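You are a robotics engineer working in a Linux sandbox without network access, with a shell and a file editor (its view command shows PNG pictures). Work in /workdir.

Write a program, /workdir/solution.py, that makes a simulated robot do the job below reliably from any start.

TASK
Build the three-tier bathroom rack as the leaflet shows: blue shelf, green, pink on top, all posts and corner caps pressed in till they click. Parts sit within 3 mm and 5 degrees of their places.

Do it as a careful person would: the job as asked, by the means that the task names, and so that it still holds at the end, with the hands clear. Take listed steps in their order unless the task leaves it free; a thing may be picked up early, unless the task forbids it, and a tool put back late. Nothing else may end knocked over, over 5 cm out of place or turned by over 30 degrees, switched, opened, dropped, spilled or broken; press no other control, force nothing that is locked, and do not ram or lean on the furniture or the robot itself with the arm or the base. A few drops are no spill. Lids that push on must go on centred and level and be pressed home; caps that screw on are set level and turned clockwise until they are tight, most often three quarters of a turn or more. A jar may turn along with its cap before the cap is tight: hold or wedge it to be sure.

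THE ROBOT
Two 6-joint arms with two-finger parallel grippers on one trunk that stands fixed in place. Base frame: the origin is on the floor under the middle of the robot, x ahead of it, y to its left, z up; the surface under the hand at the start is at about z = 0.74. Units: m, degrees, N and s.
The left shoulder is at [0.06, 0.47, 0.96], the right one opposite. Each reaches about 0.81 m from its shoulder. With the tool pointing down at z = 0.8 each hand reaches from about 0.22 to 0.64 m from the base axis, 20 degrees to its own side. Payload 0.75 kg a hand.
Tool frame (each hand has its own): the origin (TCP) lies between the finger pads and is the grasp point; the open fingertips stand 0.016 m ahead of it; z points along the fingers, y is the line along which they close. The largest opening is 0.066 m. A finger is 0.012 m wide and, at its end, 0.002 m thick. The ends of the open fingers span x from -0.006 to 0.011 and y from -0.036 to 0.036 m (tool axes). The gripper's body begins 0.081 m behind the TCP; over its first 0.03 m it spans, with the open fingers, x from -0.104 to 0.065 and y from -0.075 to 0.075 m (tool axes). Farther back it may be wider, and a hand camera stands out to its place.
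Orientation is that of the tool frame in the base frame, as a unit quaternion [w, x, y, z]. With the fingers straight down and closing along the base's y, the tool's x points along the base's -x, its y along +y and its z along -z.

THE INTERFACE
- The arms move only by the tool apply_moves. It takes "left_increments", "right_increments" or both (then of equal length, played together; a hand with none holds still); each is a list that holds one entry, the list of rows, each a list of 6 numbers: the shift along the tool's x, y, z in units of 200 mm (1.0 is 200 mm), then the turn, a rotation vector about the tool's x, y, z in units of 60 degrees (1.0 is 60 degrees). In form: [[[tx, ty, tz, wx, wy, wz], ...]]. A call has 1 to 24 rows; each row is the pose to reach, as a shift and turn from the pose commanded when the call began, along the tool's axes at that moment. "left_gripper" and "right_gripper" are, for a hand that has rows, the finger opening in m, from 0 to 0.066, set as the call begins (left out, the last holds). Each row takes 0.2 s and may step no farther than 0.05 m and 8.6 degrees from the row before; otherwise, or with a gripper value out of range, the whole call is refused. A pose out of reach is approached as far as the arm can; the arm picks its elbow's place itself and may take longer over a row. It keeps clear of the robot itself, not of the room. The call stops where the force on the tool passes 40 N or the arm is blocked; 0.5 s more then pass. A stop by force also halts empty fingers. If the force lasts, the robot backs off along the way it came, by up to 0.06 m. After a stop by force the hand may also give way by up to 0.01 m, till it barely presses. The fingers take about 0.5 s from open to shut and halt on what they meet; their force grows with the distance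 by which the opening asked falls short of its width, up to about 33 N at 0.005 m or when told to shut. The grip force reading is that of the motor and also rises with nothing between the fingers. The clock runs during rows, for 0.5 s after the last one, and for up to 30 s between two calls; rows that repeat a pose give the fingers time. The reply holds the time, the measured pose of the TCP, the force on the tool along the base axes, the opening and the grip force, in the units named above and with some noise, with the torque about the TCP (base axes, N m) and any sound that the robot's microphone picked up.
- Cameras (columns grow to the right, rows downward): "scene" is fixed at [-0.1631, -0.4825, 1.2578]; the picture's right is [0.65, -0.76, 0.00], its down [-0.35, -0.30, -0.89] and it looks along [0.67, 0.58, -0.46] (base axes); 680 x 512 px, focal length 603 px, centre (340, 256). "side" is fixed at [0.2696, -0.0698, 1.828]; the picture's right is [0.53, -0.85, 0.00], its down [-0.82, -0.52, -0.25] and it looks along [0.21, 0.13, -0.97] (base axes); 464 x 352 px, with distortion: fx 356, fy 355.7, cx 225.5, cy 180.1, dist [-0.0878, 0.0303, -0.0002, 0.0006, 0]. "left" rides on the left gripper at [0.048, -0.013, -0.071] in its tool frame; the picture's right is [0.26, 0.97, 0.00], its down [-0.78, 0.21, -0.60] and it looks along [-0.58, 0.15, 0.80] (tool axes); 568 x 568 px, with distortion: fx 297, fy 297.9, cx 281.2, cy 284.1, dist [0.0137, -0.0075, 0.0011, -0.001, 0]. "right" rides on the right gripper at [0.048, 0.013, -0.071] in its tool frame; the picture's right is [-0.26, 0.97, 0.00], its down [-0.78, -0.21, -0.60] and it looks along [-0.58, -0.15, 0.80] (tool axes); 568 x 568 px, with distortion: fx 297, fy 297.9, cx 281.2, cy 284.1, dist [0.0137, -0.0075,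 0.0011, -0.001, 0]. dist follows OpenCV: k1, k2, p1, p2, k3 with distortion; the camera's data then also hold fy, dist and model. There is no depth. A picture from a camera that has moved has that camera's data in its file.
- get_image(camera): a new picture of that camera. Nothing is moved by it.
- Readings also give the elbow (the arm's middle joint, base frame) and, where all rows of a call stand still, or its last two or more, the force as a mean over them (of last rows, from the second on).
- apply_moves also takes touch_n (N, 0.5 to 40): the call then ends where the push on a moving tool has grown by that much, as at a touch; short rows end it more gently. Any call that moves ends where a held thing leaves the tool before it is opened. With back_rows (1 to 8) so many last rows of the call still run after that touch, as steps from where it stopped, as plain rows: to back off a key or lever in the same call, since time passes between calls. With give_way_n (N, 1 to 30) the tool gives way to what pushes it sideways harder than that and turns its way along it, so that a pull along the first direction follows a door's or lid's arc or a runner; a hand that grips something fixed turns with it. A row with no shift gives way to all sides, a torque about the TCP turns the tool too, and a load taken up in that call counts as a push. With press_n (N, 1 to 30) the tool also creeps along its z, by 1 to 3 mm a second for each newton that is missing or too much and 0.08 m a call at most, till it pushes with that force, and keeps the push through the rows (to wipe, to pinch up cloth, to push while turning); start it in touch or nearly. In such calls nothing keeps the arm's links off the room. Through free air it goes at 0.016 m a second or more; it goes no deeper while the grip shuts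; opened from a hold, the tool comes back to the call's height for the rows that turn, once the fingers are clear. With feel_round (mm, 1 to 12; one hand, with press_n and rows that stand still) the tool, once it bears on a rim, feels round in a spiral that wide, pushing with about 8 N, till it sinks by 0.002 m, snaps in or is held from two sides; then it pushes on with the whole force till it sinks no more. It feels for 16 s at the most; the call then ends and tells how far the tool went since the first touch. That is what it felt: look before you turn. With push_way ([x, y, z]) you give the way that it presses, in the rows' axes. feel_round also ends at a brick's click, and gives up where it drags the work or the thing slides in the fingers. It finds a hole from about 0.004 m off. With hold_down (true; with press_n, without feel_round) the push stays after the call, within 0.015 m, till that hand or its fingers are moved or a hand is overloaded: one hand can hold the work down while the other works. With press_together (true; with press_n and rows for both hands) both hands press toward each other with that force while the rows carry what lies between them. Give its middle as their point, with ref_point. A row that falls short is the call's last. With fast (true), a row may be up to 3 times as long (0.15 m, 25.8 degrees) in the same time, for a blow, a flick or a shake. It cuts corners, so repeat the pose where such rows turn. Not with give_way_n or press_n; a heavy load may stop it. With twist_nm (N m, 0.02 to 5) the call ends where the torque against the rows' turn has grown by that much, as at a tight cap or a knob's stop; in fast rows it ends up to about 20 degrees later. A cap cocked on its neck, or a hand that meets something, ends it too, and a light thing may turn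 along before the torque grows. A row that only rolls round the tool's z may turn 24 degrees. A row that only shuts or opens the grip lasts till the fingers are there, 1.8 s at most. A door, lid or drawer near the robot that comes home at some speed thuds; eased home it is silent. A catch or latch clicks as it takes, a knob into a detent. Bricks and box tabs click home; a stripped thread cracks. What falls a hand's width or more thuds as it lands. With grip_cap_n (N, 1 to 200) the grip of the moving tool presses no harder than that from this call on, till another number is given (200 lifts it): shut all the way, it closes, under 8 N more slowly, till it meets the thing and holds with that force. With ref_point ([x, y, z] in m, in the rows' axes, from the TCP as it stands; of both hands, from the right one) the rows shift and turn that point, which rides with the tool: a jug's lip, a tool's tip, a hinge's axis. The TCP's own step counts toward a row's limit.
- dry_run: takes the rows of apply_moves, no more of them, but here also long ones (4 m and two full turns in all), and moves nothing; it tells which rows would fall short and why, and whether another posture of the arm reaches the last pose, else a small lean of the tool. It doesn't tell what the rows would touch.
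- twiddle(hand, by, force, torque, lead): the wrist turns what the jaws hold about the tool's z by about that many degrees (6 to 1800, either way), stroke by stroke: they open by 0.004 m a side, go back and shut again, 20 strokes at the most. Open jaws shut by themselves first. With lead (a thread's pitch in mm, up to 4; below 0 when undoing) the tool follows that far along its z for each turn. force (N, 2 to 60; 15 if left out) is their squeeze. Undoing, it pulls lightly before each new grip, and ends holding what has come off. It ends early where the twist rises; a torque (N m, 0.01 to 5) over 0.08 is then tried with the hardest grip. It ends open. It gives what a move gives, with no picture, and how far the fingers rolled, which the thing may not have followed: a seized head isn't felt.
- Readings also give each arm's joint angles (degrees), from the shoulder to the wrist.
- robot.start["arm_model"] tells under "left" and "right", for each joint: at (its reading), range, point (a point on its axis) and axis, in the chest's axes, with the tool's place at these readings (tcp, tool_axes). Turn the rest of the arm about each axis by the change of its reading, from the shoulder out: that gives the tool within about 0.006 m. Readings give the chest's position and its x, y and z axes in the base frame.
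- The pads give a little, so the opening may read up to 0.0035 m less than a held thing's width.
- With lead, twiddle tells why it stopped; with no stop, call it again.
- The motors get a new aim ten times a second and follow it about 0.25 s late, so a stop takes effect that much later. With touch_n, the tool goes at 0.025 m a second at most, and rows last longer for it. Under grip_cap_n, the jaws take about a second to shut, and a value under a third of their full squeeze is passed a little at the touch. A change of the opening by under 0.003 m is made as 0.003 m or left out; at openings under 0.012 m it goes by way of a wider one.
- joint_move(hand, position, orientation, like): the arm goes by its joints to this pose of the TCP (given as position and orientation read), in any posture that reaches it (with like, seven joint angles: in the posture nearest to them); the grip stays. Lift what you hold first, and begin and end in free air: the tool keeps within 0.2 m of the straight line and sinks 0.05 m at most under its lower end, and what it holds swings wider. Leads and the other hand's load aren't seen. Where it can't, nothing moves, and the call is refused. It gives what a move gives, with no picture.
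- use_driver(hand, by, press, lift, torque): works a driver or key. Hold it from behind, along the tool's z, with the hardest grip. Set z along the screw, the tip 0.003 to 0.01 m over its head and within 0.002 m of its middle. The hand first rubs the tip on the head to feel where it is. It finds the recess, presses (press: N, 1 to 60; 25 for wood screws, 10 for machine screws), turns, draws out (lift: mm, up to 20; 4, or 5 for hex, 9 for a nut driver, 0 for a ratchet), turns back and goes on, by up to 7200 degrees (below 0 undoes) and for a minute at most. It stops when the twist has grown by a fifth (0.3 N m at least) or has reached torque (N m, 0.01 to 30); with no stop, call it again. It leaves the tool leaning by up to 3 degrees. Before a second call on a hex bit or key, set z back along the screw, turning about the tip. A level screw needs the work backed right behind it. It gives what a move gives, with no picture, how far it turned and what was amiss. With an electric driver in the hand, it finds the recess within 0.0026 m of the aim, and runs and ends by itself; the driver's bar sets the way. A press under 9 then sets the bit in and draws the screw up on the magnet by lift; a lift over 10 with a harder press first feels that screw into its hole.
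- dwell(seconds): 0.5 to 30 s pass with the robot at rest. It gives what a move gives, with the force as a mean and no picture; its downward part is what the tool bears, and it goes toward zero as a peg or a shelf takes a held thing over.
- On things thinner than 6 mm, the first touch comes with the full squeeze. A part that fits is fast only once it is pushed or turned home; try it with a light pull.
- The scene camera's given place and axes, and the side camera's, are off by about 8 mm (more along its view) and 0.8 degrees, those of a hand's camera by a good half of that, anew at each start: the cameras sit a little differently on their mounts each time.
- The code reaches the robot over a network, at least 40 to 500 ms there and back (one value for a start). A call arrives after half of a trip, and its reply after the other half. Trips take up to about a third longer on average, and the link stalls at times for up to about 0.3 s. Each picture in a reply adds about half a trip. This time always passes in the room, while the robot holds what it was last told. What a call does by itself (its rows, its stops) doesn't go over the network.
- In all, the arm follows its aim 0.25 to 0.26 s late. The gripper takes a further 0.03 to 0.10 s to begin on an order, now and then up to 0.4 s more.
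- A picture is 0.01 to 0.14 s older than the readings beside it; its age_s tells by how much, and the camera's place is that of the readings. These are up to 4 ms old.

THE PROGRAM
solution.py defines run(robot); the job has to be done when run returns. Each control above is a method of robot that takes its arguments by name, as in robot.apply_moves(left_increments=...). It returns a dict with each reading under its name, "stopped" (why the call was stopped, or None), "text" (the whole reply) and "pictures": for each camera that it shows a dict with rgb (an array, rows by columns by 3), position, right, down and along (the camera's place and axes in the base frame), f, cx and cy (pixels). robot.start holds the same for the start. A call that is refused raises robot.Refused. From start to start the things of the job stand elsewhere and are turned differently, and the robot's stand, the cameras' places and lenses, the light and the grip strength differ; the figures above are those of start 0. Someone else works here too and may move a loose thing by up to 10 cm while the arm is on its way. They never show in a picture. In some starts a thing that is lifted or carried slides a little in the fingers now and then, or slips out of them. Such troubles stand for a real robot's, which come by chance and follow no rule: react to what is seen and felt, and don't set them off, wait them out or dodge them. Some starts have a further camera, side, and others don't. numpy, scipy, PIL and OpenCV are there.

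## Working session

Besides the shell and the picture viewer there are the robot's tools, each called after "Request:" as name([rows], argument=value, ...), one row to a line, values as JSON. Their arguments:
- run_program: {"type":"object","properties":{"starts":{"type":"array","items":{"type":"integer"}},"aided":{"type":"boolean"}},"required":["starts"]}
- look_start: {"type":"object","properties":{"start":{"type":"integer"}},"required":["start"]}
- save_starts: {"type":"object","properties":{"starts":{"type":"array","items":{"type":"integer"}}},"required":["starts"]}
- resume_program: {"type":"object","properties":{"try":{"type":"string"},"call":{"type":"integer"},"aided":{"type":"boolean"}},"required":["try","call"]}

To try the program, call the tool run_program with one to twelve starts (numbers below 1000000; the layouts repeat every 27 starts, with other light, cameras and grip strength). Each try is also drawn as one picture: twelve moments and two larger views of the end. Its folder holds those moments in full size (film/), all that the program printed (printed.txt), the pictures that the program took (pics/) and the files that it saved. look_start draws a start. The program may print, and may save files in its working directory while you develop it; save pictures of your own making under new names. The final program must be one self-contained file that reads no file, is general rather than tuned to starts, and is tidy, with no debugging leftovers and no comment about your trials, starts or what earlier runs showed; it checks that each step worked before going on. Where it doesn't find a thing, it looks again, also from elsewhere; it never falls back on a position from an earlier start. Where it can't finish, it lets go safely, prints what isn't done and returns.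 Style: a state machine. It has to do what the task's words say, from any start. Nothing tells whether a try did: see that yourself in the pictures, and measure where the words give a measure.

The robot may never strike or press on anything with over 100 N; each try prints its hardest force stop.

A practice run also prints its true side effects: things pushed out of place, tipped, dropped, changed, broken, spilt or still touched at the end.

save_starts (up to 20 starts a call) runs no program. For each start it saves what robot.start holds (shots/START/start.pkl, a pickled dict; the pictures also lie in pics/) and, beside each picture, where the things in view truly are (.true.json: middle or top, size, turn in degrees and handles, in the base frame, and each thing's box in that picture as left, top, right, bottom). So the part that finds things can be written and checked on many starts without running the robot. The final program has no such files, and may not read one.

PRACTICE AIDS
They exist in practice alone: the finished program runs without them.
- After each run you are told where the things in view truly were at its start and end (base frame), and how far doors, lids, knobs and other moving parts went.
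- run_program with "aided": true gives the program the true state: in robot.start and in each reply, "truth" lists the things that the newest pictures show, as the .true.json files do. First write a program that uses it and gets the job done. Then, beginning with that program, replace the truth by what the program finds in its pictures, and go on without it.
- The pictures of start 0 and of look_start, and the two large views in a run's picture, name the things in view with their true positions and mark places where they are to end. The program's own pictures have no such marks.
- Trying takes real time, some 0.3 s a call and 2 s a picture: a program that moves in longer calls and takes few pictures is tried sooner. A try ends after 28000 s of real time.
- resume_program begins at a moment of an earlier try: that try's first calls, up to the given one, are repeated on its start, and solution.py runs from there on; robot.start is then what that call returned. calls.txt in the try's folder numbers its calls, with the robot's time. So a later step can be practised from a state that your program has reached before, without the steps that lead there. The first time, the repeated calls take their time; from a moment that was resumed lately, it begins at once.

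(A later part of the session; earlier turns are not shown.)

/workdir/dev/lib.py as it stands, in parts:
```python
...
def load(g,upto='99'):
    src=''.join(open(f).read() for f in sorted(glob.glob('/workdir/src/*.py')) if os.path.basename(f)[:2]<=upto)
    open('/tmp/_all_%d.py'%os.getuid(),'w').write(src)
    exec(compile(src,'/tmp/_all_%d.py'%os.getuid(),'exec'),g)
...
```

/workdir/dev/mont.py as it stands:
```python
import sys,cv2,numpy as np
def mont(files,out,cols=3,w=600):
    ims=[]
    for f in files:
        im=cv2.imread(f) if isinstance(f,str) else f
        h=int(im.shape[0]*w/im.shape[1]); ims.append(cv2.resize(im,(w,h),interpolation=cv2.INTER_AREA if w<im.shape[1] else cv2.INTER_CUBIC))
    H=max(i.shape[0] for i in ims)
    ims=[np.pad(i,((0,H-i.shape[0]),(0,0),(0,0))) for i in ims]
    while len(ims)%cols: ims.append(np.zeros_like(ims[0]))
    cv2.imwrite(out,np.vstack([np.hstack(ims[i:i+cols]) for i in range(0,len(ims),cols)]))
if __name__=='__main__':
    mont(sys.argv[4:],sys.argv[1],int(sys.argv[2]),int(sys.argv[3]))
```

```bash
cd /workdir/src; cat 90_job.py
```

```text
# ------------------------------------------------------- the state machine

MOST_STEPS = 500
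MOST_SETBACKS = 7       # in a row, with nothing added to the rack
MOST_DETOURS = 16       # caps moved or swept
MOST_PRESSES = 3        # on a pin that is down but gives no click


class Job:
    """Each state does one step and returns the next state."""

    def __init__(self, robot):
        self.hands = Hands(robot)
        self.scene, self.left, self.right = self.hands.scene, self.hands.left, self.hands.right
        self.eyes, self.planner = Eyes(self.hands), Planner(self.hands)
        self.setbacks = self.detours = 0
        self.shelf_move = None      # a shelf that is to be moved, and its place
        self.presses = Counter()    # by tier and corner

    def run(self, state):
        for _ in range(MOST_STEPS):
            progress = self.scene.tiers + len(self.scene.clicked)
            try:
                STATE(self, state)
                state = state()
            except Trouble as trouble:
                print(f'{state.__name__}: {trouble}')
                self.count_setbacks(self.setbacks + 1)
                state = self.recover
            if state is None:
                return
            if self.scene.tiers + len(self.scene.clicked) > progress:
                self.count_setbacks(0)
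            if self.setbacks > MOST_SETBACKS:
                break
        self.give_up()

    def count_setbacks(self, count):
        self.setbacks = count
        for arm in (self.left, self.right):
            arm.whim = self.hands.random.normal(0, 0.15 * np.clip(count - 1, 0, 3), 6)

    @property
    def tier(self):
        """The tier that is getting its pins."""
        return self.scene.tiers - 1

    @property
    def all_clicks_heard(self):
        return self.left.clicks + self.right.clicks >= len(self.scene.seated)

    def corners_not_in(self, done):
        return [corner for corner in range(len(HOLES)) if (self.tier, corner) not in done]

    # Finding out

    def calibrate(self):
        self.hands.park(self.right)
        self.eyes.find_shelves()
        self.eyes.calibrate()
        return self.survey

    def survey(self):
        self.eyes.survey()
        return self.choose_site

    def choose_site(self):
        self.shelf_move = self.planner.choose_site() if self.scene.tiers == 1 else None
        return self.decide if self.shelf_move is None else self.clear_place

    def decide(self):
        self.planner.site = self.scene.shelves['blue']
        if self.hands.holder is not None:
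            return self.sweep if self.hands.holder.load.what is POST else self.pass_pin
        if self.corners_not_in(self.scene.clicked) != self.corners_not_in(self.scene.seated):
            return self.press_pin
        if self.detours < MOST_DETOURS and self.move_pin(self.planner.pin_to_move()):
            return self.decide
        if self.corners_not_in(self.scene.seated):
            return self.fetch_pin
        return self.check_tier

    # Making room

    def move_pin(self, way, *reserved):
        """Put an awkward pin in a better place. False if there is none to move."""
        if way is None:
            return False
        self.detours += 1
        self.hands.pick_pin(*way)
        arm = self.hands.holder
        self.eyes.find_again(arm, self.hands.set_pin_down(arm, self.planner.resting_place(arm, *reserved)))
        return True

    def clear_place(self):
        if self.left.load is not None:
            self.hands.hand_over(self.left)
        blocking = self.planner.in_the_way(self.shelf_move[1])
        if not blocking:
            return self.move_shelf
        if self.right.load is not None:
            self.put_away(self.right)
            return self.survey
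        if not self.move_pin(self.planner.pin_to_move(blocking), self.shelf_move[1]):
            raise Trouble('the place for a shelf cannot be cleared')
        return self.clear_place

    def move_shelf(self):
        colour, place = self.shelf_move
        self.hands.pick_shelf(colour, place)
        self.hands.set_shelf_down(place)
        return self.choose_site

    def sweep(self):
        """Use the held post as a broom on the caps that lie out of reach."""
        arm = self.hands.holder
        for cap in self.planner.stranded_caps():
            stroke = self.planner.stroke(cap, arm, arm.load)
            if stroke is not None and self.detours < MOST_DETOURS:
                self.detours += 1
                self.hands.sweep(cap, arm, *stroke)
                self.eyes.find_again(arm, cap)
                return self.sweep
        return self.pass_pin

    # Building

    def fetch_pin(self):
        kind = TIER_PINS[self.tier]
        broom = self.planner.broom() if kind is POST and self.detours < MOST_DETOURS else None
        way = broom or self.planner.next_pin(kind, self.planner.direct_ways)
        if way is not None:
            self.hands.pick_pin(*way)
        elif not self.move_pin(self.planner.next_pin(kind, self.planner.any_ways)):
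            raise Trouble(f'no {kind.name} is within reach')
        return self.decide

    def pass_pin(self):
        holder = self.hands.holder
        if holder is self.left and holder.load.in_line:
            return self.seat_pin
        self.hands.hand_over(holder)
        return self.pass_pin

    def seat_pin(self):
        self.hands.seat_pin(self.tier, self.corners_not_in(self.scene.seated)[0])
        return self.decide

    def press_pin(self):
        seat = min(self.scene.seated - self.scene.clicked, key=lambda seat: self.presses[seat])
        if self.all_clicks_heard or self.presses[seat] >= MOST_PRESSES:
            self.scene.clicked.add(seat)
        else:
            self.hands.press_home(*seat)
            self.presses[seat] += 1
        return self.decide

    def check_tier(self):
        """If a click is missing, press the tier's other pins too, and with them those below."""
        seats = {(self.tier, corner) for corner in range(len(HOLES)) if self.presses[self.tier, corner] < MOST_PRESSES}
        if seats and not self.all_clicks_heard:
            self.scene.clicked -= seats
            return self.decide
        return self.add_shelf if self.scene.tiers < len(COLOURS) else self.inspect

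    def add_shelf(self):
        self.hands.pick_shelf(COLOURS[self.scene.tiers], self.scene.tier_pose(self.scene.tiers))
        self.hands.seat_shelf()
        return self.decide

    def inspect(self):
        self.eyes.inspect()
        for arm in (self.left, self.right):
            self.hands.park(arm)
        print('The rack is built.' if self.all_clicks_heard else 'The rack stands, but not every click was heard.')

    # When something is amiss

    def recover(self):
        for arm in sorted((self.left, self.right), key=lambda arm: arm.load is not None):
            self.hands.get_clear(arm)
        holder = self.hands.holder
        if holder is not None and (holder.load.rough or holder.load.what in COLOURS):
            self.put_away(holder)
        return self.survey if self.right.calibrated else self.calibrate

    def give_up(self):
        for arm, step in product((self.left, self.right), (self.hands.get_clear, self.put_away, self.hands.park)):
            try:
                step(arm)
            except Trouble as trouble:
                print(f'give_up: {trouble}')
        scene = self.scene
        print(f'Not finished: {scene.tiers} of {len(COLOURS)} shelves are in place, and {len(scene.clicked)} '
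              f'of {len(HOLES) * len(TIER_PINS)} posts and caps are pressed in.')

    def put_away(self, arm):
        if arm.load is not None and arm.load.what in COLOURS:
            self.hands.set_shelf_down(arm.load.rest)
        elif arm.load is not None:
            self.hands.set_pin_down(arm, self.planner.resting_place(arm))


def run(robot):
    job = Job(robot)
    job.run(job.calibrate)
```

```bash
cd /workdir/runs/045_start428; python - <<'E'
import json,glob,re
fs=sorted(glob.glob('pics/*.json'),key=lambda f:int(re.findall(r'(\d+)_',f)[0]))
for f in fs:
    n=int(re.findall(r'(\d+)_',f)[0])
    if 600<=n<=720:
        d=json.load(open(f)); print(n,f.split('_')[1][:-5],[round(x,2) for x in d['position']],[round(x,1) for x in d['along']])
E
awk '$1>=655 && $1<730' calls.txt | awk '{printf "%s:%d:%s ", $1,$2,substr($4,1,3)}'
```

```text
604 right [0.29, -0.1, 1.09] [0.4, 0.3, -0.9]
607 right [0.51, -0.02, 0.98] [0.3, -0.5, -0.8]
609 right [0.4, -0.15, 1.08] [0.6, -0.0, -0.8]
611 right [0.55, -0.2, 1.1] [0.2, -0.4, -0.9]
613 right [0.26, -0.16, 1.1] [0.5, -0.2, -0.8]
615 right [0.51, -0.33, 1.01] [0.4, -0.1, -0.9]
617 right [0.4, -0.37, 1.1] [0.1, -0.2, -1.0]
619 left [0.34, 0.19, 1.17] [0.1, 0.5, -0.9]
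621 left [0.36, 0.17, 1.24] [0.1, 0.6, -0.8]
623 left [0.37, 0.57, 1.08] [-0.4, 0.2, -0.9]
625 left [0.52, 0.51, 0.99] [0.1, 0.7, -0.7]
627 left [0.33, 0.45, 1.07] [-0.1, 0.5, -0.8]
629 left [0.54, 0.35, 1.08] [0.4, 0.4, -0.8]
633 left [0.41, 0.22, 1.09] [-0.1, -0.4, -0.9]
637 left [0.54, 0.16, 1.11] [0.1, 0.4, -0.9]
639 left [0.41, 0.03, 1.03] [0.1, 0.5, -0.9]
641 left [0.46, 0.13, 1.07] [0.7, -0.1, -0.7]
643 left [0.28, 0.03, 1.02] [0.6, -0.1, -0.8]
646 right [0.3, -0.03, 1.07] [0.4, -0.4, -0.8]
648 right [0.49, -0.17, 1.01] [0.5, 0.5, -0.7]
650 right [0.37, -0.12, 1.07] [0.6, -0.2, -0.8]
652 right [0.49, -0.15, 1.07] [0.3, -0.4, -0.9]
654 right [0.29, -0.21, 1.01] [0.4, 0.0, -0.9]
657 right [0.56, -0.32, 0.99] [0.1, -0.5, -0.8]
659 right [0.29, -0.27, 1.1] [0.4, -0.4, -0.8]
661 left [0.29, 0.35, 1.23] [0.6, -0.6, -0.6]
663 left [0.36, 0.32, 1.26] [-0.1, -0.6, -0.8]
665 left [0.41, 0.52, 1.07] [-0.4, 0.0, -0.9]
668 left [0.45, 0.61, 0.99] [0.5, -0.3, -0.8]
670 left [0.22, 0.54, 1.1] [0.3, 0.1, -0.9]
672 left [0.55, 0.44, 1.07] [0.2, 0.6, -0.8]
675 left [0.32, 0.38, 1.08] [0.3, -0.5, -0.8]
678 left [0.55, 0.17, 1.0] [0.7, 0.2, -0.7]
682 left [0.4, 0.14, 1.03] [0.1, -0.5, -0.9]
685 left [0.57, 0.19, 1.07] [-0.4, -0.4, -0.8]
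688 left [0.39, 0.11, 1.01] [0.3, -0.3, -0.9]
691 right [0.29, -0.13, 1.05] [0.4, 0.4, -0.9]
694 right [0.57, -0.07, 1.08] [0.2, -0.4, -0.9]
697 right [0.5, -0.23, 1.02] [0.3, 0.5, -0.8]
699 right [0.55, -0.31, 1.06] [0.3, 0.5, -0.8]
701 right [0.28, -0.27, 1.01] [-0.2, 0.5, -0.9]
703 right [0.56, -0.39, 0.99] [0.5, 0.4, -0.8]
705 right [0.39, -0.26, 1.09] [0.3, 0.5, -0.8]
708 right [0.41, -0.37, 0.88] [0.6, 0.2, -0.8]
720 left [0.43, -0.06, 1.05] [-0.1, -0.2, -1.0]
655:1465:app 656:1470:app 657:1475:app 658:1479:app 659:1480:app 660:1480:get 661:1483:app 662:1484:app 663:1485:app 664:1486:app 665:1488:app 666:1489:app 667:1491:app 668:1497:app 669:1497:get 670:1500:app 671:1501:app 672:1502:app 673:1503:app 674:1505:app 675:1506:app 676:1508:app 677:1509:app 678:1511:app 679:1513:app 680:1513:get 681:1515:app 682:1516:app 683:1517:app 684:1519:app 685:1520:app 686:1521:app 687:1523:app 688:1526:app 689:1526:get 690:1528:app 691:1529:app 692:1530:app 693:1532:app 694:1534:app 695:1538:app 696:1541:app 697:1545:app 698:1546:app 699:1546:get 700:1549:app 701:1550:app 702:1552:app 703:1553:app 704:1555:app 705:1561:app 706:1567:app 707:1567:get 708:1569:app 709:1570:app 710:1571:app 711:1573:app 712:1574:app 713:1575:app 714:1577:app 715:1578:app 716:1580:app 717:1582:app 718:1586:app 719:1587:get 720:1591:app 721:1594:app 722:1594:get 723:1598:app 724:1602:app 725:1602:get 726:1606:app 727:1610:app 728:1610:get 729:1614:app 
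```

```bash
cd /workdir/src; cat 75_hands.py
```

```text
# ------------------------------------------------------- what the hands do

SEARCH_PATTERN = np.array([0 * X, 0 * X, X, -X, Y, -Y]) * 1.5 * MM
TIP = np.array([PAD, 0, FINGERTIP])
EMPTY = 0.8 * MM        # shut fingers read less than this
SHIFTS = [pose(None, (x * MM, 0, z * MM)) for x, z in product((0, -4.8, 4.8), (0, -5, 7))]
SLIDES = [shift @ pose(turn(Y * tilt * DEG)) for tilt in (0, -11, 11) for shift in SHIFTS]      # between the pads


def sight_pin(shots, kind, expected, prior, reaches=(12, 8, 5, 3, 2, 2)):
    return fit(shots, pin_marks(kind), expected, prior, reaches)


def sight_load(arm, sight, slides=SLIDES):
    """Fit a hand's load where it should be, unless it fits clearly better where it may have slid to."""
    def merit(fitted):
        # A shelf fits about as well one floor slot along, so a shift across the pads must earn its place.
        across = carry(inverse(arm.pose) @ fitted.pose @ inverse(arm.load.grasp), TIP)[0] - PAD
        return fitted.hits * fitted.share / (1 + (across / 0.012) ** 2)

    found = sight(arm.pose @ arm.load.grasp)
    slid = sight(max((sight(arm.pose @ slide @ arm.load.grasp) for slide in slides), key=merit).pose)
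    LOG_('  slid?', round(merit(slid) / max(merit(found), 1), 2), round(slid.share, 2), gap(slid.pose, found.pose) / np.repeat([MM, DEG], 3))
    lead = 1.3 if arm.load.what is CAP else 1.15
    return slid if slid.share > 0.45 and merit(slid) > lead * merit(found) else found


def past_load(shot):
    """The picture without what the hand's load hides."""
    load = shot.arm.load
    if load is None:
        return shot
    if load.what in COLOURS:
        return shot.without([], cv2.dilate(shot.coloured(load.what).astype(np.uint8), np.ones((25, 25), np.uint8)))
    return shot.without(Pin(load.what, shot.tool @ load.grasp).pieces)


class Hands:
    """The two arms' skills. Each checks its own result and raises Trouble if it is amiss."""

    def __init__(self, robot):
        self.left, self.right = Arm(robot, 'left'), Arm(robot, 'right')
        self.scene = Scene(self.left.chain.shoulder)
        self.random = np.random.default_rng(0)

    @property
    def holder(self):
        return next((arm for arm in (self.left, self.right) if arm.load is not None), None)

    def other(self, arm):
        return self.right if arm is self.left else self.left

    def other_cloud(self, arm):
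        other = self.other(arm)
        held = [] if other.load is None else [other.load.cloud(other.pose @ other.load.grasp)]
        return np.vstack([arm_cloud(other, other.q)] + held)

    # Travel

    def travel(self, arm, q, opening=None):
        """Go to a posture round all that is known. False if there is no way."""
        widest = max(arm.opening, opening or 0)
        alone, beside = (Space(arm, clouds, widest, arm.load).clearance(q) for clouds in ([], [self.other_cloud(arm)]))
        if beside < min(alone, 0.018):
            return False
        route = Space(arm, self.scene.obstacles() + [self.other_cloud(arm)], widest, arm.load).route(q)
        if route is not None:
            arm.swing(*route, opening=opening)
        return route is not None

    def park(self, arm):
        rest = arm.chain.shoulder + (0.27, -0.06 * np.sign(arm.chain.shoulder[1]), 0.15)
        axes = aimed(arm.azimuth(rest), 0, np.clip(arm.q[5], -90 * DEG, 90 * DEG))
        if not self.travel(arm, arm.solve(pose(axes, rest))):
            raise Trouble(f'the {arm.side} arm finds no way to its rest')

    def go(self, arm, T, opening=None):
        """Go to a tool pose, sending the other arm away if it is in the way."""
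        q = None if T is None else arm.solve(T)
        if q is None:
            raise Trouble(f"a place is out of the {arm.side} arm's reach")
        if not self.travel(arm, q, opening):
            self.park(self.other(arm))
            if not self.travel(arm, q, opening):
                raise Trouble(f'the {arm.side} arm finds no way')

    @staticmethod
    def draw_back(arm, way):
        """Shift the tool by as much of this way as the arm can."""
        for share in (1, 0.7, 0.4):
            if arm.line_to(shifted(arm.pose, share * way), 0.01) is not None:
                return arm.slide(shifted(arm.pose, share * way), 0.008)

    def get_clear(self, arm):
        """Feel whether the load is still there, and take the hand out of close quarters."""
        load = arm.load
        if load is not None and arm.grip(0) < EMPTY:
            arm.load = None
            if load.what in COLOURS:
                T = arm.pose @ load.grasp
                self.scene.shelves[load.what] = flat_pose(*T[:2, 3], load.rest[2, 3], heading(T[:3, 0]))
        space = Space(arm, self.scene.obstacles() + [self.other_cloud(arm)], None, arm.load)
        if space.clearance(arm.q) < 0.012:
            if arm.load is None:
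                self.let_go(arm)
            else:
                self.draw_back(arm, 0.03 * Z)

    # Gripping

    def close_on(self, arm, tool, grip, what):
        """Come in along the fingers, shut them, and feel whether the part is between them."""
        arm.slide(backed(tool, 4 * MM))
        arm.settle(backed(tool, 2 * MM), TIP, (0.8 * MM, 1.2 * MM, 1.8 * MM), twist=1.5 * DEG)
        if norm(gap(tool, arm.pose)[:3]) > 6 * MM:
            raise Trouble(f'something is in the way of the {arm.side} hand')
        arm.slide(tool, touching=True)
        width = arm.grip(0)
        LOG_('  shut on', what, round(width / MM, 1), 'of', grip.width / MM, gap(tool, arm.pose)[:3] / MM)
        if not max(grip.width - 5 * MM, EMPTY) < width < grip.width + 3 * MM:
            arm.grip(grip.opening)
            self.draw_back(arm, -STANDOFF * tool[:3, 2])
            raise Trouble(f'the {arm.side} hand shut to {width / MM:.1f} mm on a {what}')

    def let_go(self, arm, play=12 * MM):
        """Open a little and draw back along the fingers."""
        arm.load = None
        arm.grip(arm.opening + play)
        self.draw_back(arm, -0.045 * arm.pose[:3, 2])

    def gauge_pin(self, arm, shot):
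        """Measure how the pin sits in the fingers, unless they hold it by a peg and so hide it."""
        kind = arm.load.what
        if not 0 < arm.load.held_at < kind.body:
            return
        prior = spread_in(shot.tool, (2, 0.5, 2), (0.6, 4, 0.6))
        found = sight_load(arm, lambda T: sight_pin([shot], kind, T, prior, (10, 7, 5, 3, 2, 2)))
        DEBUG('gauge', shot, kind, found, shot.tool @ arm.load.grasp)
        if found.share < 0.4:
            raise Trouble(f'the {kind.name} is not seen in the {arm.side} hand')
        arm.load.grasp = inverse(shot.tool) @ found.pose

    def look_closely(self, arm, pin):
        """Place a loose pin exactly, from the hand that hovers over it."""
        shot, guesses = arm.look(), [pin.pose]
        if pin.kind is CAP:
            guesses.append(lying(CAP, pin.middle, heading(-pin.pose[:3, 2])))
        spread = ((8, 8, 2), (1.5, 1.5, 0.1)) if pin.upright else ((2, 8, 8), (15, 1.5, 0.1))
        found = max((sight_pin([shot], pin.kind, T, spread_in(T, *spread)) for T in guesses), key=lambda f: f.hits)
        DEBUG('pick', shot, pin.kind, found, pin.pose)
        if found.share < 0.45:
            raise Trouble(f'a {pin.kind.name} is not where it was')
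        pin.pose = found.pose

    def pick_pin(self, pin, arm, grips):
        """Take a loose post or cap, after a close look at it."""
        for attempt in range(5):
            _, grip = best_grip(arm, self.scene.obstacles(pin), pin.pose, grips)
            if grip is None:
                raise Trouble(f'the {arm.side} hand has no grip on a {pin.kind.name}')
            hover = backed(pin.pose @ inverse(grip.grasp), STANDOFF)
            way = gap(hover, arm.pose)
            if attempt and norm(way[:3]) < 0.01 and norm(way[3:]) < 10 * DEG:
                break
            self.go(arm, hover, grip.opening)
            self.look_closely(arm, pin)
        else:
            raise Trouble(f'the {pin.kind.name} keeps shifting')
        if abs(arm.opening - grip.opening) > 3 * MM:
            arm.grip(grip.opening)
        self.close_on(arm, pin.pose @ inverse(grip.grasp), grip, pin.kind.name)
        self.scene.pins.remove(pin)
        rough = grip.slew is not None
        T = pin.pose @ grip.slew if rough else pin.pose
        arm.load = Load(pin.kind, inverse(arm.pose) @ T, None if pin.upright else T, rough)
        self.draw_back(arm, 0.03 * Z)
        if not rough:
            arm.load.centre()
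            if pin.kind is POST:
                self.gauge_pin(arm, arm.look())

    def set_pin_down(self, arm, place):
        pin, tool = Pin(arm.load.what, place), place @ inverse(arm.load.grasp)
        self.go(arm, shifted(tool, 0.03 * Z))
        arm.slide(shifted(tool, 4 * MM * Z), 0.008)
        arm.settle(shifted(tool, 3 * MM * Z), TIP, (3 * MM, 3 * MM, MM), np.eye(3), 3 * DEG)
        arm.slide(tool, touching=True)
        self.scene.pins.append(pin)
        self.let_go(arm)
        return pin

    def sweep(self, cap, arm, first, last):
        """Push a cap along the table with the held post."""
        tip = carry(arm.load.grasp, -PEG * Z)
        self.go(arm, shifted(first, 0.04 * Z))
        arm.slide(shifted(first, 3 * MM * Z), 0.008)
        arm.settle(first, tip, (3 * MM, 3 * MM, MM), np.eye(3), 3 * DEG)
        arm.slide(last, 0.004, touching=True)
        cap.pose = shifted(cap.pose, gap(last, first)[:3] - 0.016 * unit(gap(last, first)[:3]))
        self.draw_back(arm, 0.04 * Z)
        self.gauge_pin(arm, arm.look())

    # From hand to hand

    def plan_handover(self, giver, grips):
        """A posture of the giver from which the other hand can take the pin, and that grip."""
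        taker, side = self.other(giver), np.sign(giver.chain.shoulder[1])
        random, options = self.random, []
        for _ in range(2500):
            place = random.uniform((0.32, -0.2, 0.93), (0.52, 0.2, 1.15))
            azimuth, tilt, roll = random.uniform((10, 20, -180), (110, 100, 180)) * DEG
            tool, grip = pose(aimed(side * azimuth, tilt, roll), place), grips[random.integers(len(grips))]
            q_take = taker.solve(tool)
            q_give = None if q_take is None else giver.solve(tool @ grip.grasp @ inverse(giver.load.grasp))
            if q_give is not None:
                sight = unit(tool[:3, :3] @ (0.07 * Z - taker.mount[:3, 3]))
                cost = strain(taker, q_take) + strain(giver, q_give) + 2 * sight[2] + 3 * place[2]
                options.append((cost, q_give, tool, grip))
        obstacles, best = self.scene.obstacles(), (np.inf, None, None)
        for cost, q_give, tool, grip in sorted(options, key=lambda option: option[0]):
            if cost >= best[0]:
                break
            way = [taker.solve(backed(tool, back)) for back in (0, STANDOFF)]
            away = giver.solve(backed(giver.pose_at(q_give), 0.045))
            if way[1] is None or away is None or np.abs([way[1] - way[0], away - q_give]).max() > 30 * DEG:
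                continue
            room = min([Space(taker, obstacles, grip.opening).clearance(q) for q in way]
                       + [Space(giver, obstacles, None, giver.load).clearance(q) for q in (q_give, away)])
            between = Space(taker, [arm_cloud(giver, q_give)], grip.opening).clearance(way[0])
            if room > 0.022 and between > 0:
                best = min(best, (cost + 2 * np.exp(-between / (3 * MM)), q_give, grip), key=lambda b: b[0])
        return best[1:]

    def meet(self, giver, q, grip):
        """Bring the hands together and look at the pin. Gives its pose, or None if it can't be taken from here."""
        taker, load = self.other(giver), giver.load
        self.go(giver, giver.pose_at(q))
        hover = backed(giver.pose @ load.grasp @ inverse(grip.grasp), STANDOFF)
        if taker.solve(hover) is None:
            return None
        self.go(taker, hover, grip.opening)
        if giver.grip(0) < EMPTY:
            raise Trouble(f'the {giver.side} hand has lost its {load.what.name}')
        pin, shot = giver.pose @ load.grasp, taker.look()
        # Seen from its peg, a cap's outline doesn't tell whether it has tilted.
        found = sight_load(giver, lambda T: sight_pin([shot], load.what, T, spread_in(T, 3, (2, 2, 0.1))),
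                           SHIFTS if load.peg_is_free else SLIDES)
        DEBUG('take', shot, load.what, found, pin)
        if found.share < 0.35:
            return None
        if norm(found.pose[:3, 3] - pin[:3, 3]) > 0.012 or angle_between(found.pose[:3, 2], pin[:3, 2]) > 10 * DEG:
            load.grasp = inverse(giver.pose) @ found.pose
            return None
        return found.pose

    def hand_over(self, giver):
        """The other hand takes the pin by its free end."""
        taker, load = self.other(giver), giver.load
        if load.what is POST and load.held_at > POST.body / 2:
            load.grasp = load.grasp @ POST_ENDS_SWAPPED
        for _ in range(3):
            q, grip = self.plan_handover(giver, top_grips(load.what, peg=load.peg_is_free))
            pin = None if grip is None else self.meet(giver, q, grip)
            LOG_('  handover', grip is not None, pin is not None)
            if pin is not None:
                self.close_on(taker, pin @ inverse(grip.grasp), grip, load.what.name)
                taker.load = Load(load.what, inverse(taker.pose) @ pin)
                taker.load.centre()
                return self.let_go(giver)
        load.rough = True
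        raise Trouble(f'the {load.what.name} cannot be passed from hand to hand')

    # Building

    def sight_tier(self, shot, tier):
        """The pose of the rack's top shelf."""
        expected = self.scene.tier_pose(tier)
        view = past_load(shot).without([piece for pin in self.scene.rack_pins() for piece in pin.pieces
                                        if pin.pose[2, 3] > expected[2, 3] - 0.01])
        found = refine_shelf(view, COLOURS[tier], expected, spread_in(expected, (10, 10, 3), (1, 1, 3)))
        DEBUG('tier', view, COLOURS[tier], found, expected)
        if not good_shelf(found):
            raise Trouble('the rack is not where it was')
        self.scene.note_tier(found.pose)
        return found.pose

    def pose_over(self, shelf, hole, grasp, obstacles):
        """The tool pose that brings a held pin to a shelf's hole, with the camera over the shelf; or None."""
        arm, options = self.left, []
        space = Space(arm, obstacles, 0.032)
        for spin in np.arange(24) * np.pi / 12:
            tool = shelf @ pose(turn(Z * spin), hole) @ inverse(grasp)
            way = [arm.solve(shifted(tool, lift * Z)) for lift in (-0.005, 0.045)]
            if way[0] is not None and way[1] is not None:
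                facing = unit(shelf[:3, :3] @ -hole) @ tool[:3, 0]
                options.append((strain(arm, way[0]) + strain(arm, way[1]) - min(facing, 0.6), tool, way))
        return next((tool for _, tool, way in sorted(options, key=lambda option: option[0])
                     if space.clearance(way[1]) > 0.012), None)

    def hover_over(self, tier, corner, grasp, opening=None):
        tool = self.pose_over(self.scene.tier_pose(tier), HOLES[corner], grasp, self.scene.obstacles())
        if tool is None:
            raise Trouble('a corner of the rack is out of reach')
        self.go(self.left, shifted(tool, 0.04 * Z), opening)
        return tool

    def seat_pin(self, tier, corner):
        """Put the left hand's pin into a corner, press it and let go."""
        arm, scene = self.left, self.scene
        self.hover_over(tier, corner, arm.load.grasp)
        clicks = arm.clicks
        for offset in SEARCH_PATTERN:
            shot = arm.look()
            self.gauge_pin(arm, shot)
            shelf, grasp = self.sight_tier(shot, tier), arm.load.grasp
            seat = pose(frame_along(shelf[:3, 2], (shot.tool @ grasp)[:3, 0]), carry(shelf, HOLES[corner]) + offset)
            tool, tip = seat @ inverse(grasp), carry(grasp, -PEG * Z)
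            if self.feel_in(tool, tip, PEG):
                break
            arm.slide(shifted(tool, 0.04 * Z))
        else:
            raise Trouble(f'the {arm.load.what.name} does not find its hole')
        arm.load = None
        scene.seated.add((tier, corner))
        if arm.clicks <= clicks:
            arm.press(tip, 20, 5 * MM)
        self.let_go(arm)
        if arm.clicks > clicks:
            scene.clicked.add((tier, corner))

    def feel_in(self, tool, point, depth, twist=1.0 * DEG):
        """Lower the left hand's load over the last bit of a plug fit. False if it sits on the rim."""
        arm = self.left
        above = shifted(tool, (depth + 4 * MM) * Z)
        arm.slide(above)
        arm.settle(above, point, axes=np.eye(3), twist=twist)
        LOG_('  above', (carry(arm.pose, point) - carry(tool, point)) / MM, gap(arm.pose, tool)[3:] / DEG, arm.force)
        for lift, leeway in ((depth - 6 * MM, 3.8 * MM), (0, 6 * MM)):
            arm.slide(shifted(tool, lift * Z), 0.004, touching=True)
            LOG_('  feel_in', lift, (carry(arm.pose, point) - carry(tool, point)) / MM, arm.force)
            if (carry(arm.pose, point) - carry(tool, point))[2] > lift + leeway:
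                return False
        return True

    def press_home(self, tier, corner):
        """Press on a seated pin with the shut fingers."""
        arm, scene, top = self.left, self.scene, TIER_PINS[tier].top * Z
        tool = self.hover_over(tier, corner, grasp_at(DOWN, top, 0), 0.0)
        shelf, clicks = self.sight_tier(arm.look(), tier), arm.clicks
        tool = shifted(tool, carry(shelf, HOLES[corner] + top) - carry(tool, TIP))
        arm.slide(shifted(tool, 8 * MM * Z))
        arm.settle(shifted(tool, 8 * MM * Z), TIP)
        arm.slide(tool, 0.004, touching=True)
        proud = arm.press(TIP, 35, 8 * MM) - carry(tool, TIP)[2]
        LOG_('  pressed home', arm.clicks - clicks, proud / MM)
        arm.slide(shifted(tool, 0.03 * Z))
        if arm.clicks > clicks:
            scene.clicked.add((tier, corner))
        elif abs(proud) > 3 * MM:
            raise Trouble(f'a {TIER_PINS[tier].name} does not go home')

    # Shelves

    def gauge_shelf(self, arm, shot):
        """Measure how the shelf sits in the fingers."""
        colour = arm.load.what
        found = sight_load(arm, lambda T: refine_shelf(shot, colour, T, belief(4 * MM, 3 * DEG)))
        DEBUG('held', shot, colour, found, shot.tool @ arm.load.grasp)
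        if found.share < 0.4 or found.hits < 25:
            raise Trouble(f'the {colour} shelf is not seen in the hand')
        arm.load.grasp = inverse(shot.tool) @ found.pose

    def shelf_goal(self, grasp, place, space, lifts=(-0.005, 0.05)):
        """Cost and tool pose for holding a shelf at a place, either way round, and this far above it."""
        arm, options = self.left, []
        for half_turn in (0, np.pi):
            tool = place @ pose(turn(Z * half_turn)) @ inverse(grasp)
            way = [arm.solve(shifted(tool, lift * Z)) for lift in lifts]
            if all(q is not None and space.clearance(q, 0.02) > 0 for q in way):
                options.append((max(strain(arm, q) for q in way), tool))
        return min(options, key=lambda option: option[0], default=(None, None))

    def shelf_grip(self, shelf, place, here, there):
        """A grip by which a shelf can be taken among the obstacles here and set down among those there."""
        space = Space(self.left, there, 0.024)
        _, grip = best_grip(self.left, here, shelf, WALL_GRIPS, lambda way: self.shelf_goal(way.grasp, place, space)[0])
        return grip

    def holding_at(self, place):
        """The tool pose that brings the held shelf to a place."""
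        space = Space(self.left, self.scene.fixtures())
        _, tool = self.shelf_goal(self.left.load.grasp, place, space, (0, 0.03))
        if tool is None:
            raise Trouble("the shelf's place is out of reach")
        return tool

    def pick_shelf(self, colour, place):
        """Take a shelf by a wall, so that it can be set down at this place."""
        arm, scene = self.left, self.scene
        for attempt in range(5):
            shelf, others = scene.shelves[colour], scene.obstacles(colour)
            grip = self.shelf_grip(shelf, place, others, others)
            if grip is None:
                raise Trouble(f'no grip on the {colour} shelf')
            hover = backed(shelf @ inverse(grip.grasp), STANDOFF)
            way = gap(hover, arm.pose)
            if attempt and norm(way[:3]) < 0.01 and norm(way[3:]) < 5 * DEG:
                break
            self.go(arm, hover, grip.opening)
            shot = arm.look()
            found = refine_shelf(shot, colour, shelf, spread_in(shelf, (10, 10, 3), (1, 1, 3)))
            DEBUG('shelf', shot, colour, found, shelf)
            if not good_shelf(found):
                raise Trouble(f'the {colour} shelf is not where it was')
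            scene.shelves[colour] = found.pose
        else:
            raise Trouble(f'the {colour} shelf keeps shifting')
        self.close_on(arm, shelf @ inverse(grip.grasp), grip, 'shelf')
        arm.load = Load(colour, inverse(arm.pose) @ shelf, scene.shelves.pop(colour))
        self.draw_back(arm, 0.03 * Z)
        self.gauge_shelf(arm, arm.look())

    def set_shelf_down(self, place):
        arm, colour = self.left, self.left.load.what
        self.go(arm, shifted(self.holding_at(place), 0.03 * Z))
        self.gauge_shelf(arm, arm.look())
        tool = self.holding_at(place)
        arm.slide(shifted(tool, -3 * MM * Z), 0.008, touching=True)
        self.scene.shelves[colour] = tool @ arm.load.grasp
        self.let_go(arm, 18 * MM)

    def peep_past_shelf(self, shot):
        """A tool pose near the held shelf's place from which the camera sees much of the rack."""
        arm, scene, view = self.left, self.scene, past_load(shot)
        tool = self.holding_at(scene.tier_pose(scene.tiers))
        edges = carry(scene.tier_pose(scene.tiers - 1), SHELF_EDGES[0])
        space, options = Space(arm, scene.obstacles(), None, arm.load), []
        for way in lattice((-0.15, -0.15, 0.045), (0.15, 0.15, 0.075), 0.031):
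            q = arm.solve(shifted(tool, way))
            if q is not None and space.clearance(q) > 0.015:
                seen = view.lookup(view.free, view.project(carry(inverse(shifted(tool, way) @ arm.mount), edges)))
                options.append((8 * norm(way) + strain(arm, q) - 10 * min(seen.mean(), 0.4), shifted(tool, way)))
        return min(options, key=lambda option: option[0], default=(0, None))[1]

    def seat_shelf(self):
        """Lower the held shelf on to the four posts and let go."""
        arm, scene = self.left, self.scene
        tier = scene.tiers
        for offset in SEARCH_PATTERN:
            self.go(arm, self.peep_past_shelf(arm.look()))
            self.sight_tier(arm.look(), tier - 1)
            place = shifted(scene.tier_pose(tier), offset)
            self.go(arm, shifted(self.holding_at(place), 0.03 * Z))
            self.gauge_shelf(arm, arm.look())
            if self.feel_in(self.holding_at(place), arm.load.grasp[:3, 3], PEG, 0.35 * DEG):
                self.gauge_shelf(arm, arm.look())
                heights = carry(arm.pose @ arm.load.grasp, HOLES)[:, 2] - place[2, 3]
                LOG_('  corner heights', heights / MM)
                if heights.max() < 7 * MM:
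                    scene.tiers += 1
                    return self.let_go(arm, 18 * MM)
            self.draw_back(arm, 0.03 * Z)
            self.gauge_shelf(arm, arm.look())
        raise Trouble('the shelf does not find the posts')
```

```bash
cd /workdir/runs/045_start428; python - <<'E'
import json,glob,re
fs=sorted(glob.glob('pics/*.json'),key=lambda f:int(re.findall(r'(\d+)_',f)[0]))
for f in fs:
    n=int(re.findall(r'(\d+)_',f)[0])
    if 440<=n<=606:
        d=json.load(open(f)); print(n,f.split('_')[1][:-5],[round(x,2) for x in d['position']],[round(x,1) for x in d['along']], end=' | ')
E
echo; awk '$1>=440 && $1<540' calls.txt | awk '{printf "%s:%d:%s ", $1,$2,substr($4,1,3)}'
```

```text
441 left [0.28, 0.22, 1.09] [-0.0, -0.6, -0.8] | 454 right [0.39, -0.19, 0.95] [-0.0, 0.6, -0.8] | 459 right [0.39, -0.19, 0.92] [-0.0, 0.6, -0.8] | 468 left [0.32, 0.08, 1.25] [0.1, -0.0, -1.0] | 477 left [0.43, 0.14, 1.05] [0.5, 0.3, -0.8] | 494 left [0.51, 0.38, 0.89] [-0.1, 0.6, -0.8] | 502 left [0.51, 0.38, 0.86] [-0.1, 0.6, -0.8] | 503 left [0.51, 0.38, 0.86] [-0.1, 0.6, -0.8] | 506 left [0.33, 0.16, 1.09] [0.6, 0.2, -0.8] | 508 left [0.33, 0.29, 1.07] [0.6, 0.1, -0.8] | 515 left [0.33, 0.28, 1.04] [0.6, 0.1, -0.8] | 520 right [0.35, -0.04, 0.87] [-0.5, 0.6, -0.7] | 531 left [0.32, -0.08, 1.08] [0.0, 0.0, -1.0] | 539 left [0.48, 0.24, 1.11] [-0.0, 0.6, -0.8] | 553 right [0.44, -0.4, 0.87] [-0.2, 0.7, -0.6] | 563 left [0.38, 0.06, 1.15] [-0.3, 0.2, -0.9] | 571 left [0.31, 0.25, 1.11] [-0.3, 0.5, -0.8] | 575 left [0.35, 0.25, 1.19] [0.4, -0.2, -0.9] | 577 left [0.28, 0.32, 1.24] [0.6, -0.5, -0.7] | 581 left [0.41, 0.53, 1.08] [-0.5, 0.3, -0.8] | 583 left [0.55, 0.51, 1.04] [-0.3, 0.3, -0.9] | 585 left [0.41, 0.43, 1.04] [-0.5, 0.4, -0.8] | 587 left [0.62, 0.35, 1.04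] [-0.5, 0.3, -0.9] | 590 left [0.27, 0.23, 1.09] [0.5, 0.1, -0.8] | 592 left [0.49, 0.21, 1.07] [0.6, 0.1, -0.8] | 594 left [0.43, 0.06, 1.07] [-0.0, 0.5, -0.8] | 597 left [0.51, 0.15, 1.05] [0.6, -0.1, -0.8] | 599 left [0.26, 0.03, 1.09] [0.5, 0.3, -0.8] | 604 right [0.29, -0.1, 1.09] [0.4, 0.3, -0.9] | 
440:941:app 441:945:app 442:948:app 443:949:get 444:951:app 445:952:app 446:953:app 447:954:app 448:956:app 449:958:app 450:958:get 451:959:get 452:964:app 453:969:app 454:969:get 455:973:app 456:973:get 457:975:app 458:976:app 459:978:app 460:979:app 461:980:app 462:982:app 463:982:get 464:986:app 465:988:app 466:992:app 467:996:app 468:996:get 469:999:app 470:1000:app 471:1001:app 472:1002:app 473:1004:app 474:1010:app 475:1013:app 476:1016:app 477:1017:app 478:1018:get 479:1020:app 480:1021:app 481:1023:app 482:1024:app 483:1026:app 484:1028:app 485:1033:app 486:1034:get 487:1036:app 488:1037:app 489:1038:app 490:1039:app 491:1040:app 492:1041:app 493:1043:app 494:1045:app 495:1046:app 496:1047:app 497:1049:app 498:1051:app 499:1055:app 500:1055:get 501:1057:app 502:1058:app 503:1059:app 504:1061:app 505:1062:app 506:1068:app 507:1071:app 508:1073:app 509:1073:get 510:1076:app 511:1077:app 512:1078:app 513:1084:app 514:1090:app 515:1092:app 516:1096:app 517:1096:get 518:1098:app 519:1103:app 520:1107:app 521:1107:get 522:1109:app 523:1110:get 524:1115:app 525:1120:app 526:1121:get 527:1123:app 528:1123:get 529:1126:app 530:1127:get 531:1130:app 532:1130:get 533:1135:app 534:1140:app 535:1141:get 536:1145:app 537:1145:get 538:1151:app 539:1151:get 
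```

```bash
cd /workdir/runs/045_start428/pics; python ../../../dev/mont.py /workdir/v/m.jpg 3 500 553_right.png 563_left.png 571_left.png 520_right.png 531_left.png 539_left.png
```

```text
(no output)
```

View /workdir/v/m.jpg

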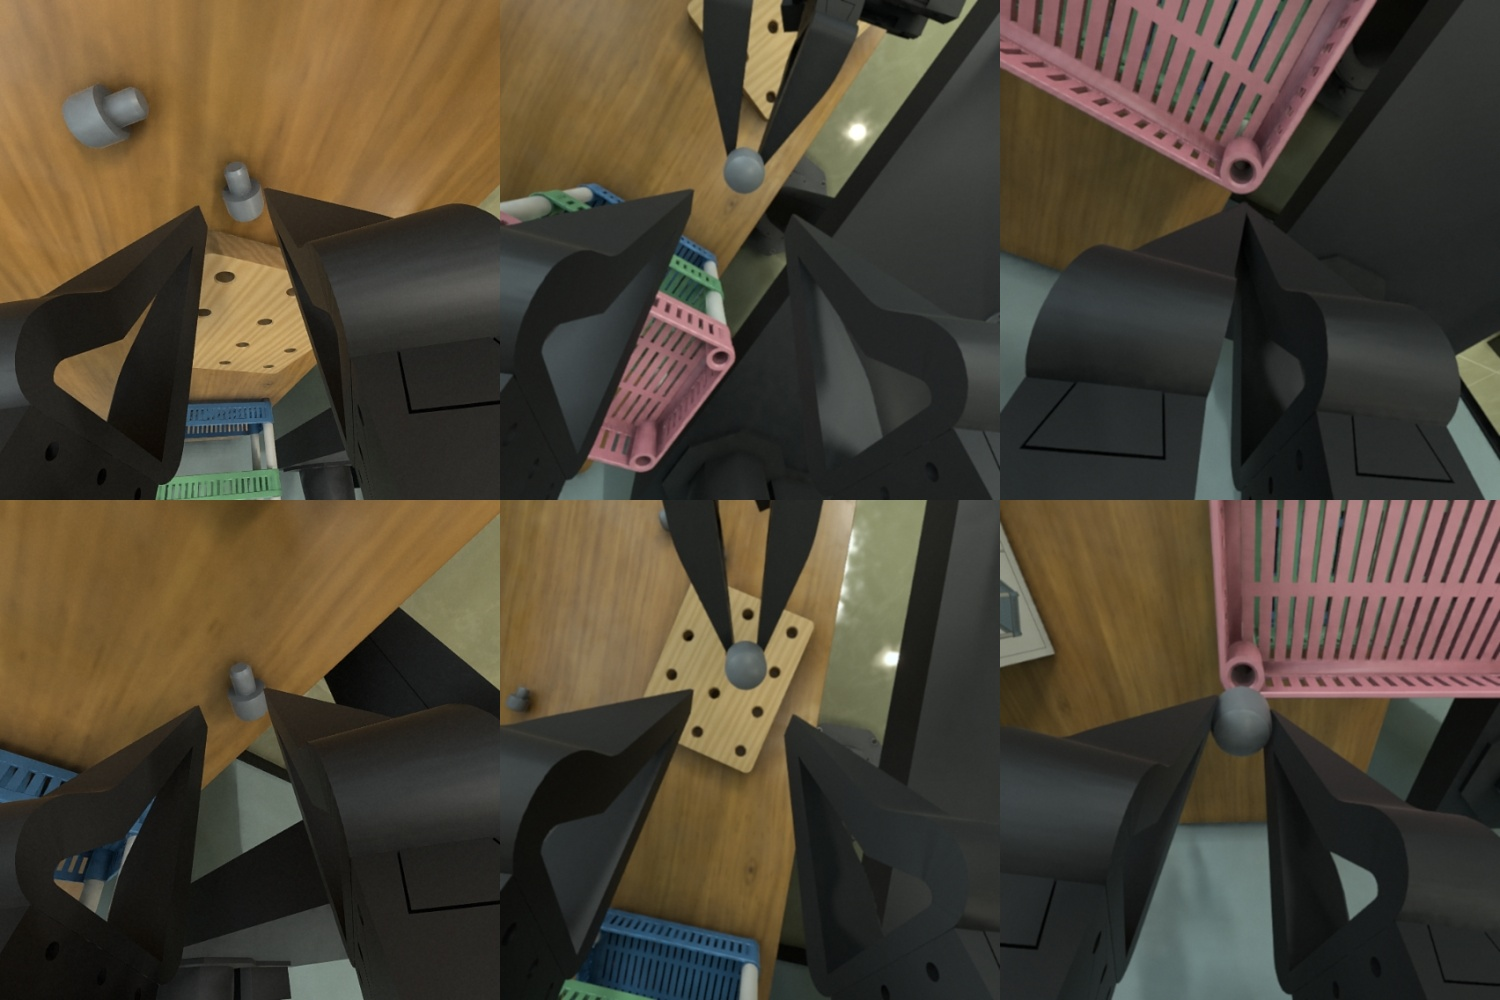

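```bash
cd /workdir; cat > solution.py <<'E'
def run(robot):
    s = robot.start
    print(s.get('stopped'))
    print(s['text'][:1500])
    for c in ('scene', 'left', 'right'):
        robot.get_image(camera=c)
E
sed -n 1,400p src/50_arm.py
```

```text
# ------------------------------------------------------------------ an arm

class Trouble(Exception):
    """A step didn't go as planned; the state machine looks again."""


def quaternion_axes(wxyz):
    return Rotation.from_quat(np.roll(wxyz, -1)).as_matrix()


def camera_pose(picture):
    u, _, v = np.linalg.svd(np.column_stack([picture['right'], picture['down'], picture['along']]))
    return pose(u @ v, picture['position'])


class Arm:
    """Moves one arm to true poses, in spite of its reading errors and friction.

    Joint angles are always as read. A joint starts to move only once its
    command leads it by its dead band, so the command is kept that far ahead.
    """

    BAND = np.array([0.13, 1.0, 0.4, 0.18, 0.28, 0.16]) * DEG
    STIFFNESS = np.array([4.0, 4.2, 5.0, 1.2, 1.2, 0.6]) / DEG
    BEARING = 15        # more upward force than friction explains

    def __init__(self, robot, side):
        self.robot, self.side = robot, side
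        start = robot.start
        self.chain = Chain(start['arm_model'][side], np.array(start['chest position']))
        picture = start['pictures'].get(side) or robot.get_image(camera=side)['pictures'][side]
        self.gains = white_balance(picture['rgb'])
        self.given_mount = inverse(self.chain.forward(self.chain.home)) @ camera_pose(picture)
        self.errors = np.zeros(21)      # joint offsets, joint sag, camera mount, shift of the base
        self.calibrated = False
        self.band = self.BAND
        self.doubt = np.array([np.diag([DEG, 0.25 * band]) ** 2 for band in self.BAND])
        self.load, self.clicks = None, 0
        self.whim = np.zeros(6)         # tips the choice of postures, so that a retry differs
        self.read(start)
        self.command = self.q.copy()

    @property
    def mount(self):
        return nudged(self.given_mount, self.errors[12:18])

    @property
    def pose(self):
        return self.pose_at(self.q)

    def bent(self, q):
        """The true joint angles for these readings."""
        return q + self.errors[:6] + self.errors[6:12] * self.chain.levers(q)

    def pose_at(self, q):
        return shifted(self.chain.forward(self.bent(q)), self.errors[18:])

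    def solve(self, T, leeway=0.0):
        """The readings at which the tool truly has this pose, or None."""
        true = self.chain.backward(shifted(T, -self.errors[18:]))
        if true is None:
            return None
        q = true - self.errors[:6]
        q = q + true - self.bent(q)
        return q if self.chain.allows(q, leeway) else None

    def azimuth(self, point):
        return heading(point - self.chain.shoulder)

    def read(self, reply):
        q = self.chain.angles(reply[self.side + '_joint angles'])
        T = pose(quaternion_axes(reply[self.side + '_orientation']), reply[self.side + '_position'])
        # The joint readings are rounded; the pose reading sharpens them.
        trust = np.repeat([1 / (0.2 * MM), 1 / (0.1 * DEG)], 3)
        J = self.chain.jacobian(q, T[:3, 3]) * trust[:, None]
        error = gap(T, self.chain.forward(q)) * trust
        self.q = q + np.linalg.solve(J.T @ J + np.eye(6) / (0.05 * DEG) ** 2, J.T @ error)
        self.opening = reply[self.side + '_grip_width']
        self.force = np.array(reply[self.side + '_contact_force'])

    def listen(self, reply):
        """Count the pins that snap in, less those that pop out."""
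        words = re.findall('[a-z]+', reply['text'])
        self.clicks += words.count('snap') + words.count('click') - words.count('pop')

    def look(self):
        reply = self.robot.get_image(camera=self.side)
        picture = reply['pictures'][self.side]
        self.listen(reply)
        q = self.chain.backward(camera_pose(picture) @ inverse(self.given_mount))
        if q is not None and np.abs(q - self.q).max() < 3 * DEG:
            self.q = q
        return Shot(self, picture)

    def send(self, rows, opening=None):
        """One call of apply_moves; rows are poses relative to the command."""
        order = {self.side + '_increments': [[
            np.r_[row[:3, 3] / 0.2, turn_vector(row[:3, :3]) / (60 * DEG)].tolist() for row in rows]]}
        if opening is not None:
            order[self.side + '_gripper'] = float(np.clip(opening, 0, OPEN))
        try:
            reply = self.robot.apply_moves(**order)
        except self.robot.Refused as refusal:
            raise Trouble(f'a move of the {self.side} arm was refused: {refusal}') from refusal
        self.read(reply)
        self.listen(reply)
        if reply['stopped'] or 'out of reach' in reply['text']:
            self.command = self.q.copy()
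            self.doubt[:, 0, 0] += DEG ** 2
            raise Trouble(f"the {self.side} arm was stopped: {reply['stopped'] or 'out of reach'}")

    def play(self, commands, opening=None):
        """Run through these joint commands."""
        steps, last = [], self.command
        for q in np.minimum(commands, self.chain.top):
            step = gap(self.chain.forward(q), self.chain.forward(last))
            count = int(max(norm(step[:3]) / 0.044, norm(step[3:]) / (7.8 * DEG))) + 1
            steps += [last + (q - last) * (k + 1) / count for k in range(count)]
            last = q
        for chunk in np.array_split(steps, -(-len(steps) // 24)):
            back = inverse(self.chain.forward(self.command))
            self.send([back @ self.chain.forward(q) for q in chunk], opening)
            self.command, opening = chunk[-1], None

    def follow(self, path, touching=False, opening=None):
        """Take the joints along a path, leading each by its dead band."""
        commands, command, last, ways = [], self.command, self.q, np.zeros(6)
        start = turned_at = self.q
        for q in path:
            moves = np.abs(q - last) > 0.03 * DEG
            turned_at = np.where(moves & (np.sign(q - last) != ways), last, turned_at)
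            ways = np.where(moves, np.sign(q - last), ways)
            last = np.where(moves, q, last)
            command = np.where(moves, q + ways * self.band, command)
            commands.append(command)
        self.play(commands + commands[-1:], opening)
        if not touching:
            self.learn(ways, (self.q - turned_at) * ways > 0.1 * DEG, norm(np.ptp([start, *path], axis=0)))

    def learn(self, ways, followed, travel):
        """Kalman update of each joint's command and dead band, from how far it trails."""
        self.doubt += np.diag([0.05 * DEG + 0.012 * travel, 0.005 * DEG + 0.0003 * travel]) ** 2
        surprise = self.command - self.q - ways * self.band
        surprise = np.where(followed, surprise, ways * np.maximum(ways * surprise + 0.05 * DEG, 0))
        seen = np.c_[np.abs(ways), ways]
        spread = np.einsum('jab,jb->ja', self.doubt, seen)
        gain = spread / ((spread * seen).sum(1) + (0.14 * DEG) ** 2)[:, None]
        self.command = self.command - gain[:, 0] * surprise
        self.band = np.clip(self.band + gain[:, 1] * surprise, 0.4 * self.BAND, 2.2 * self.BAND)
        self.doubt -= gain[:, :, None] * spread[:, None, :] * followed[:, None, None]

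    def swing(self, *goals, opening=None):
        """Go through free air by the joints, easing in and out."""
        path, last = [], self.q
        for q in goals:
            way = gap(self.pose_at(q), self.pose_at(last))
            count = int(max(norm(way[:3]) / 0.03, np.abs(q - last).max() / (6 * DEG), norm(way[3:]) / (6 * DEG))) + 2
            path += [last + (q - last) * (1 - np.cos(np.pi * (k + 1) / count)) / 2 for k in range(count)]
            last = q
        self.follow(path, opening=opening)

    def line_to(self, T, step):
        """Joint angles along a straight line from here, or None."""
        start = self.pose
        way = gap(T, start)
        count = int(max(norm(way[:3]) / step, norm(way[3:]) / (4 * DEG))) + 1
        path = [self.solve(nudged(start, way * np.sin(np.pi / 2 * (k + 1) / count)), 3 * DEG) for k in range(count)]
        if any(q is None for q in path) or np.abs(np.diff([self.q] + path, axis=0)).max() > 40 * DEG:
            return None
        return path

    def slide(self, T, step=0.012, touching=False):
        """Go straight to a pose."""
        path = self.line_to(T, step)
        if path is None:
            raise Trouble(f'the {self.side} arm cannot go straight there')
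        self.follow(path, touching)

    def settle(self, T, point=(0, 0, 0), within=(0.6 * MM, 0.6 * MM, 1.2 * MM), axes=None, twist=1.0 * DEG):
        """Trim till a point of the tool is where pose T puts it, within so much along these axes."""
        scale = belief(within, twist, T[:3, :3] if axes is None else axes)
        for attempt in range(7):
            here = self.pose
            error = np.r_[carry(T, point) - carry(here, point), gap(T, here)[3:]]
            misfit = np.sqrt(error @ scale @ error)
            if misfit < 1.1 + 0.08 * attempt or self.force[2] > self.BEARING:
                return
            J = self.chain.jacobian(self.bent(self.q), carry(here, point))
            effort = np.diag((self.band / self.band.min()) / DEG ** 2)
            change = np.linalg.solve(J.T @ scale @ J + effort, J.T @ scale @ error)
            self.follow([self.q + 0.85 * change])

    def press(self, point, force, travel):
        """Push a point of the tool straight down, harder and harder, till it clicks. Gives its lowest height.

        Each joint's command is moved by what its spring needs to bear the
        force, so the tool neither leans nor shoves sideways.
        """
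        clicks, tip, rest = self.clicks, carry(self.pose, point), self.command
        spring = -self.chain.jacobian(self.bent(self.q), tip)[2] / self.STIFFNESS
        push, lowest = 0.0, tip[2]
        with suppress(Trouble):     # the robot's force limit may end the push
            while push < 2 * force and self.force[2] < force and tip[2] - lowest < travel and self.clicks <= clicks:
                push += np.clip(force + 1 - self.force[2], 3, 6)
                self.play([rest + push * spring] * 3)
                lowest = min(lowest, carry(self.pose, point)[2])
                LOG_('    press', round(push, 1), 'F', self.force, 'tip', (carry(self.pose, point) - tip) / MM, self.clicks - clicks)
            # A little push is left on, so that the fingers don't pull the part up again.
            self.play([self.command + (self.q - self.command) * share for share in (0.3, 0.6, 0.82)])
            LOG_('    eased', 'F', self.force, 'tip', (carry(self.pose, point) - tip) / MM, self.clicks - clicks)
        return lowest

    def grip(self, opening):
        """Set the fingers, with the arm standing still."""
        self.send([np.eye(4)] * 3, opening)
        return self.opening
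```

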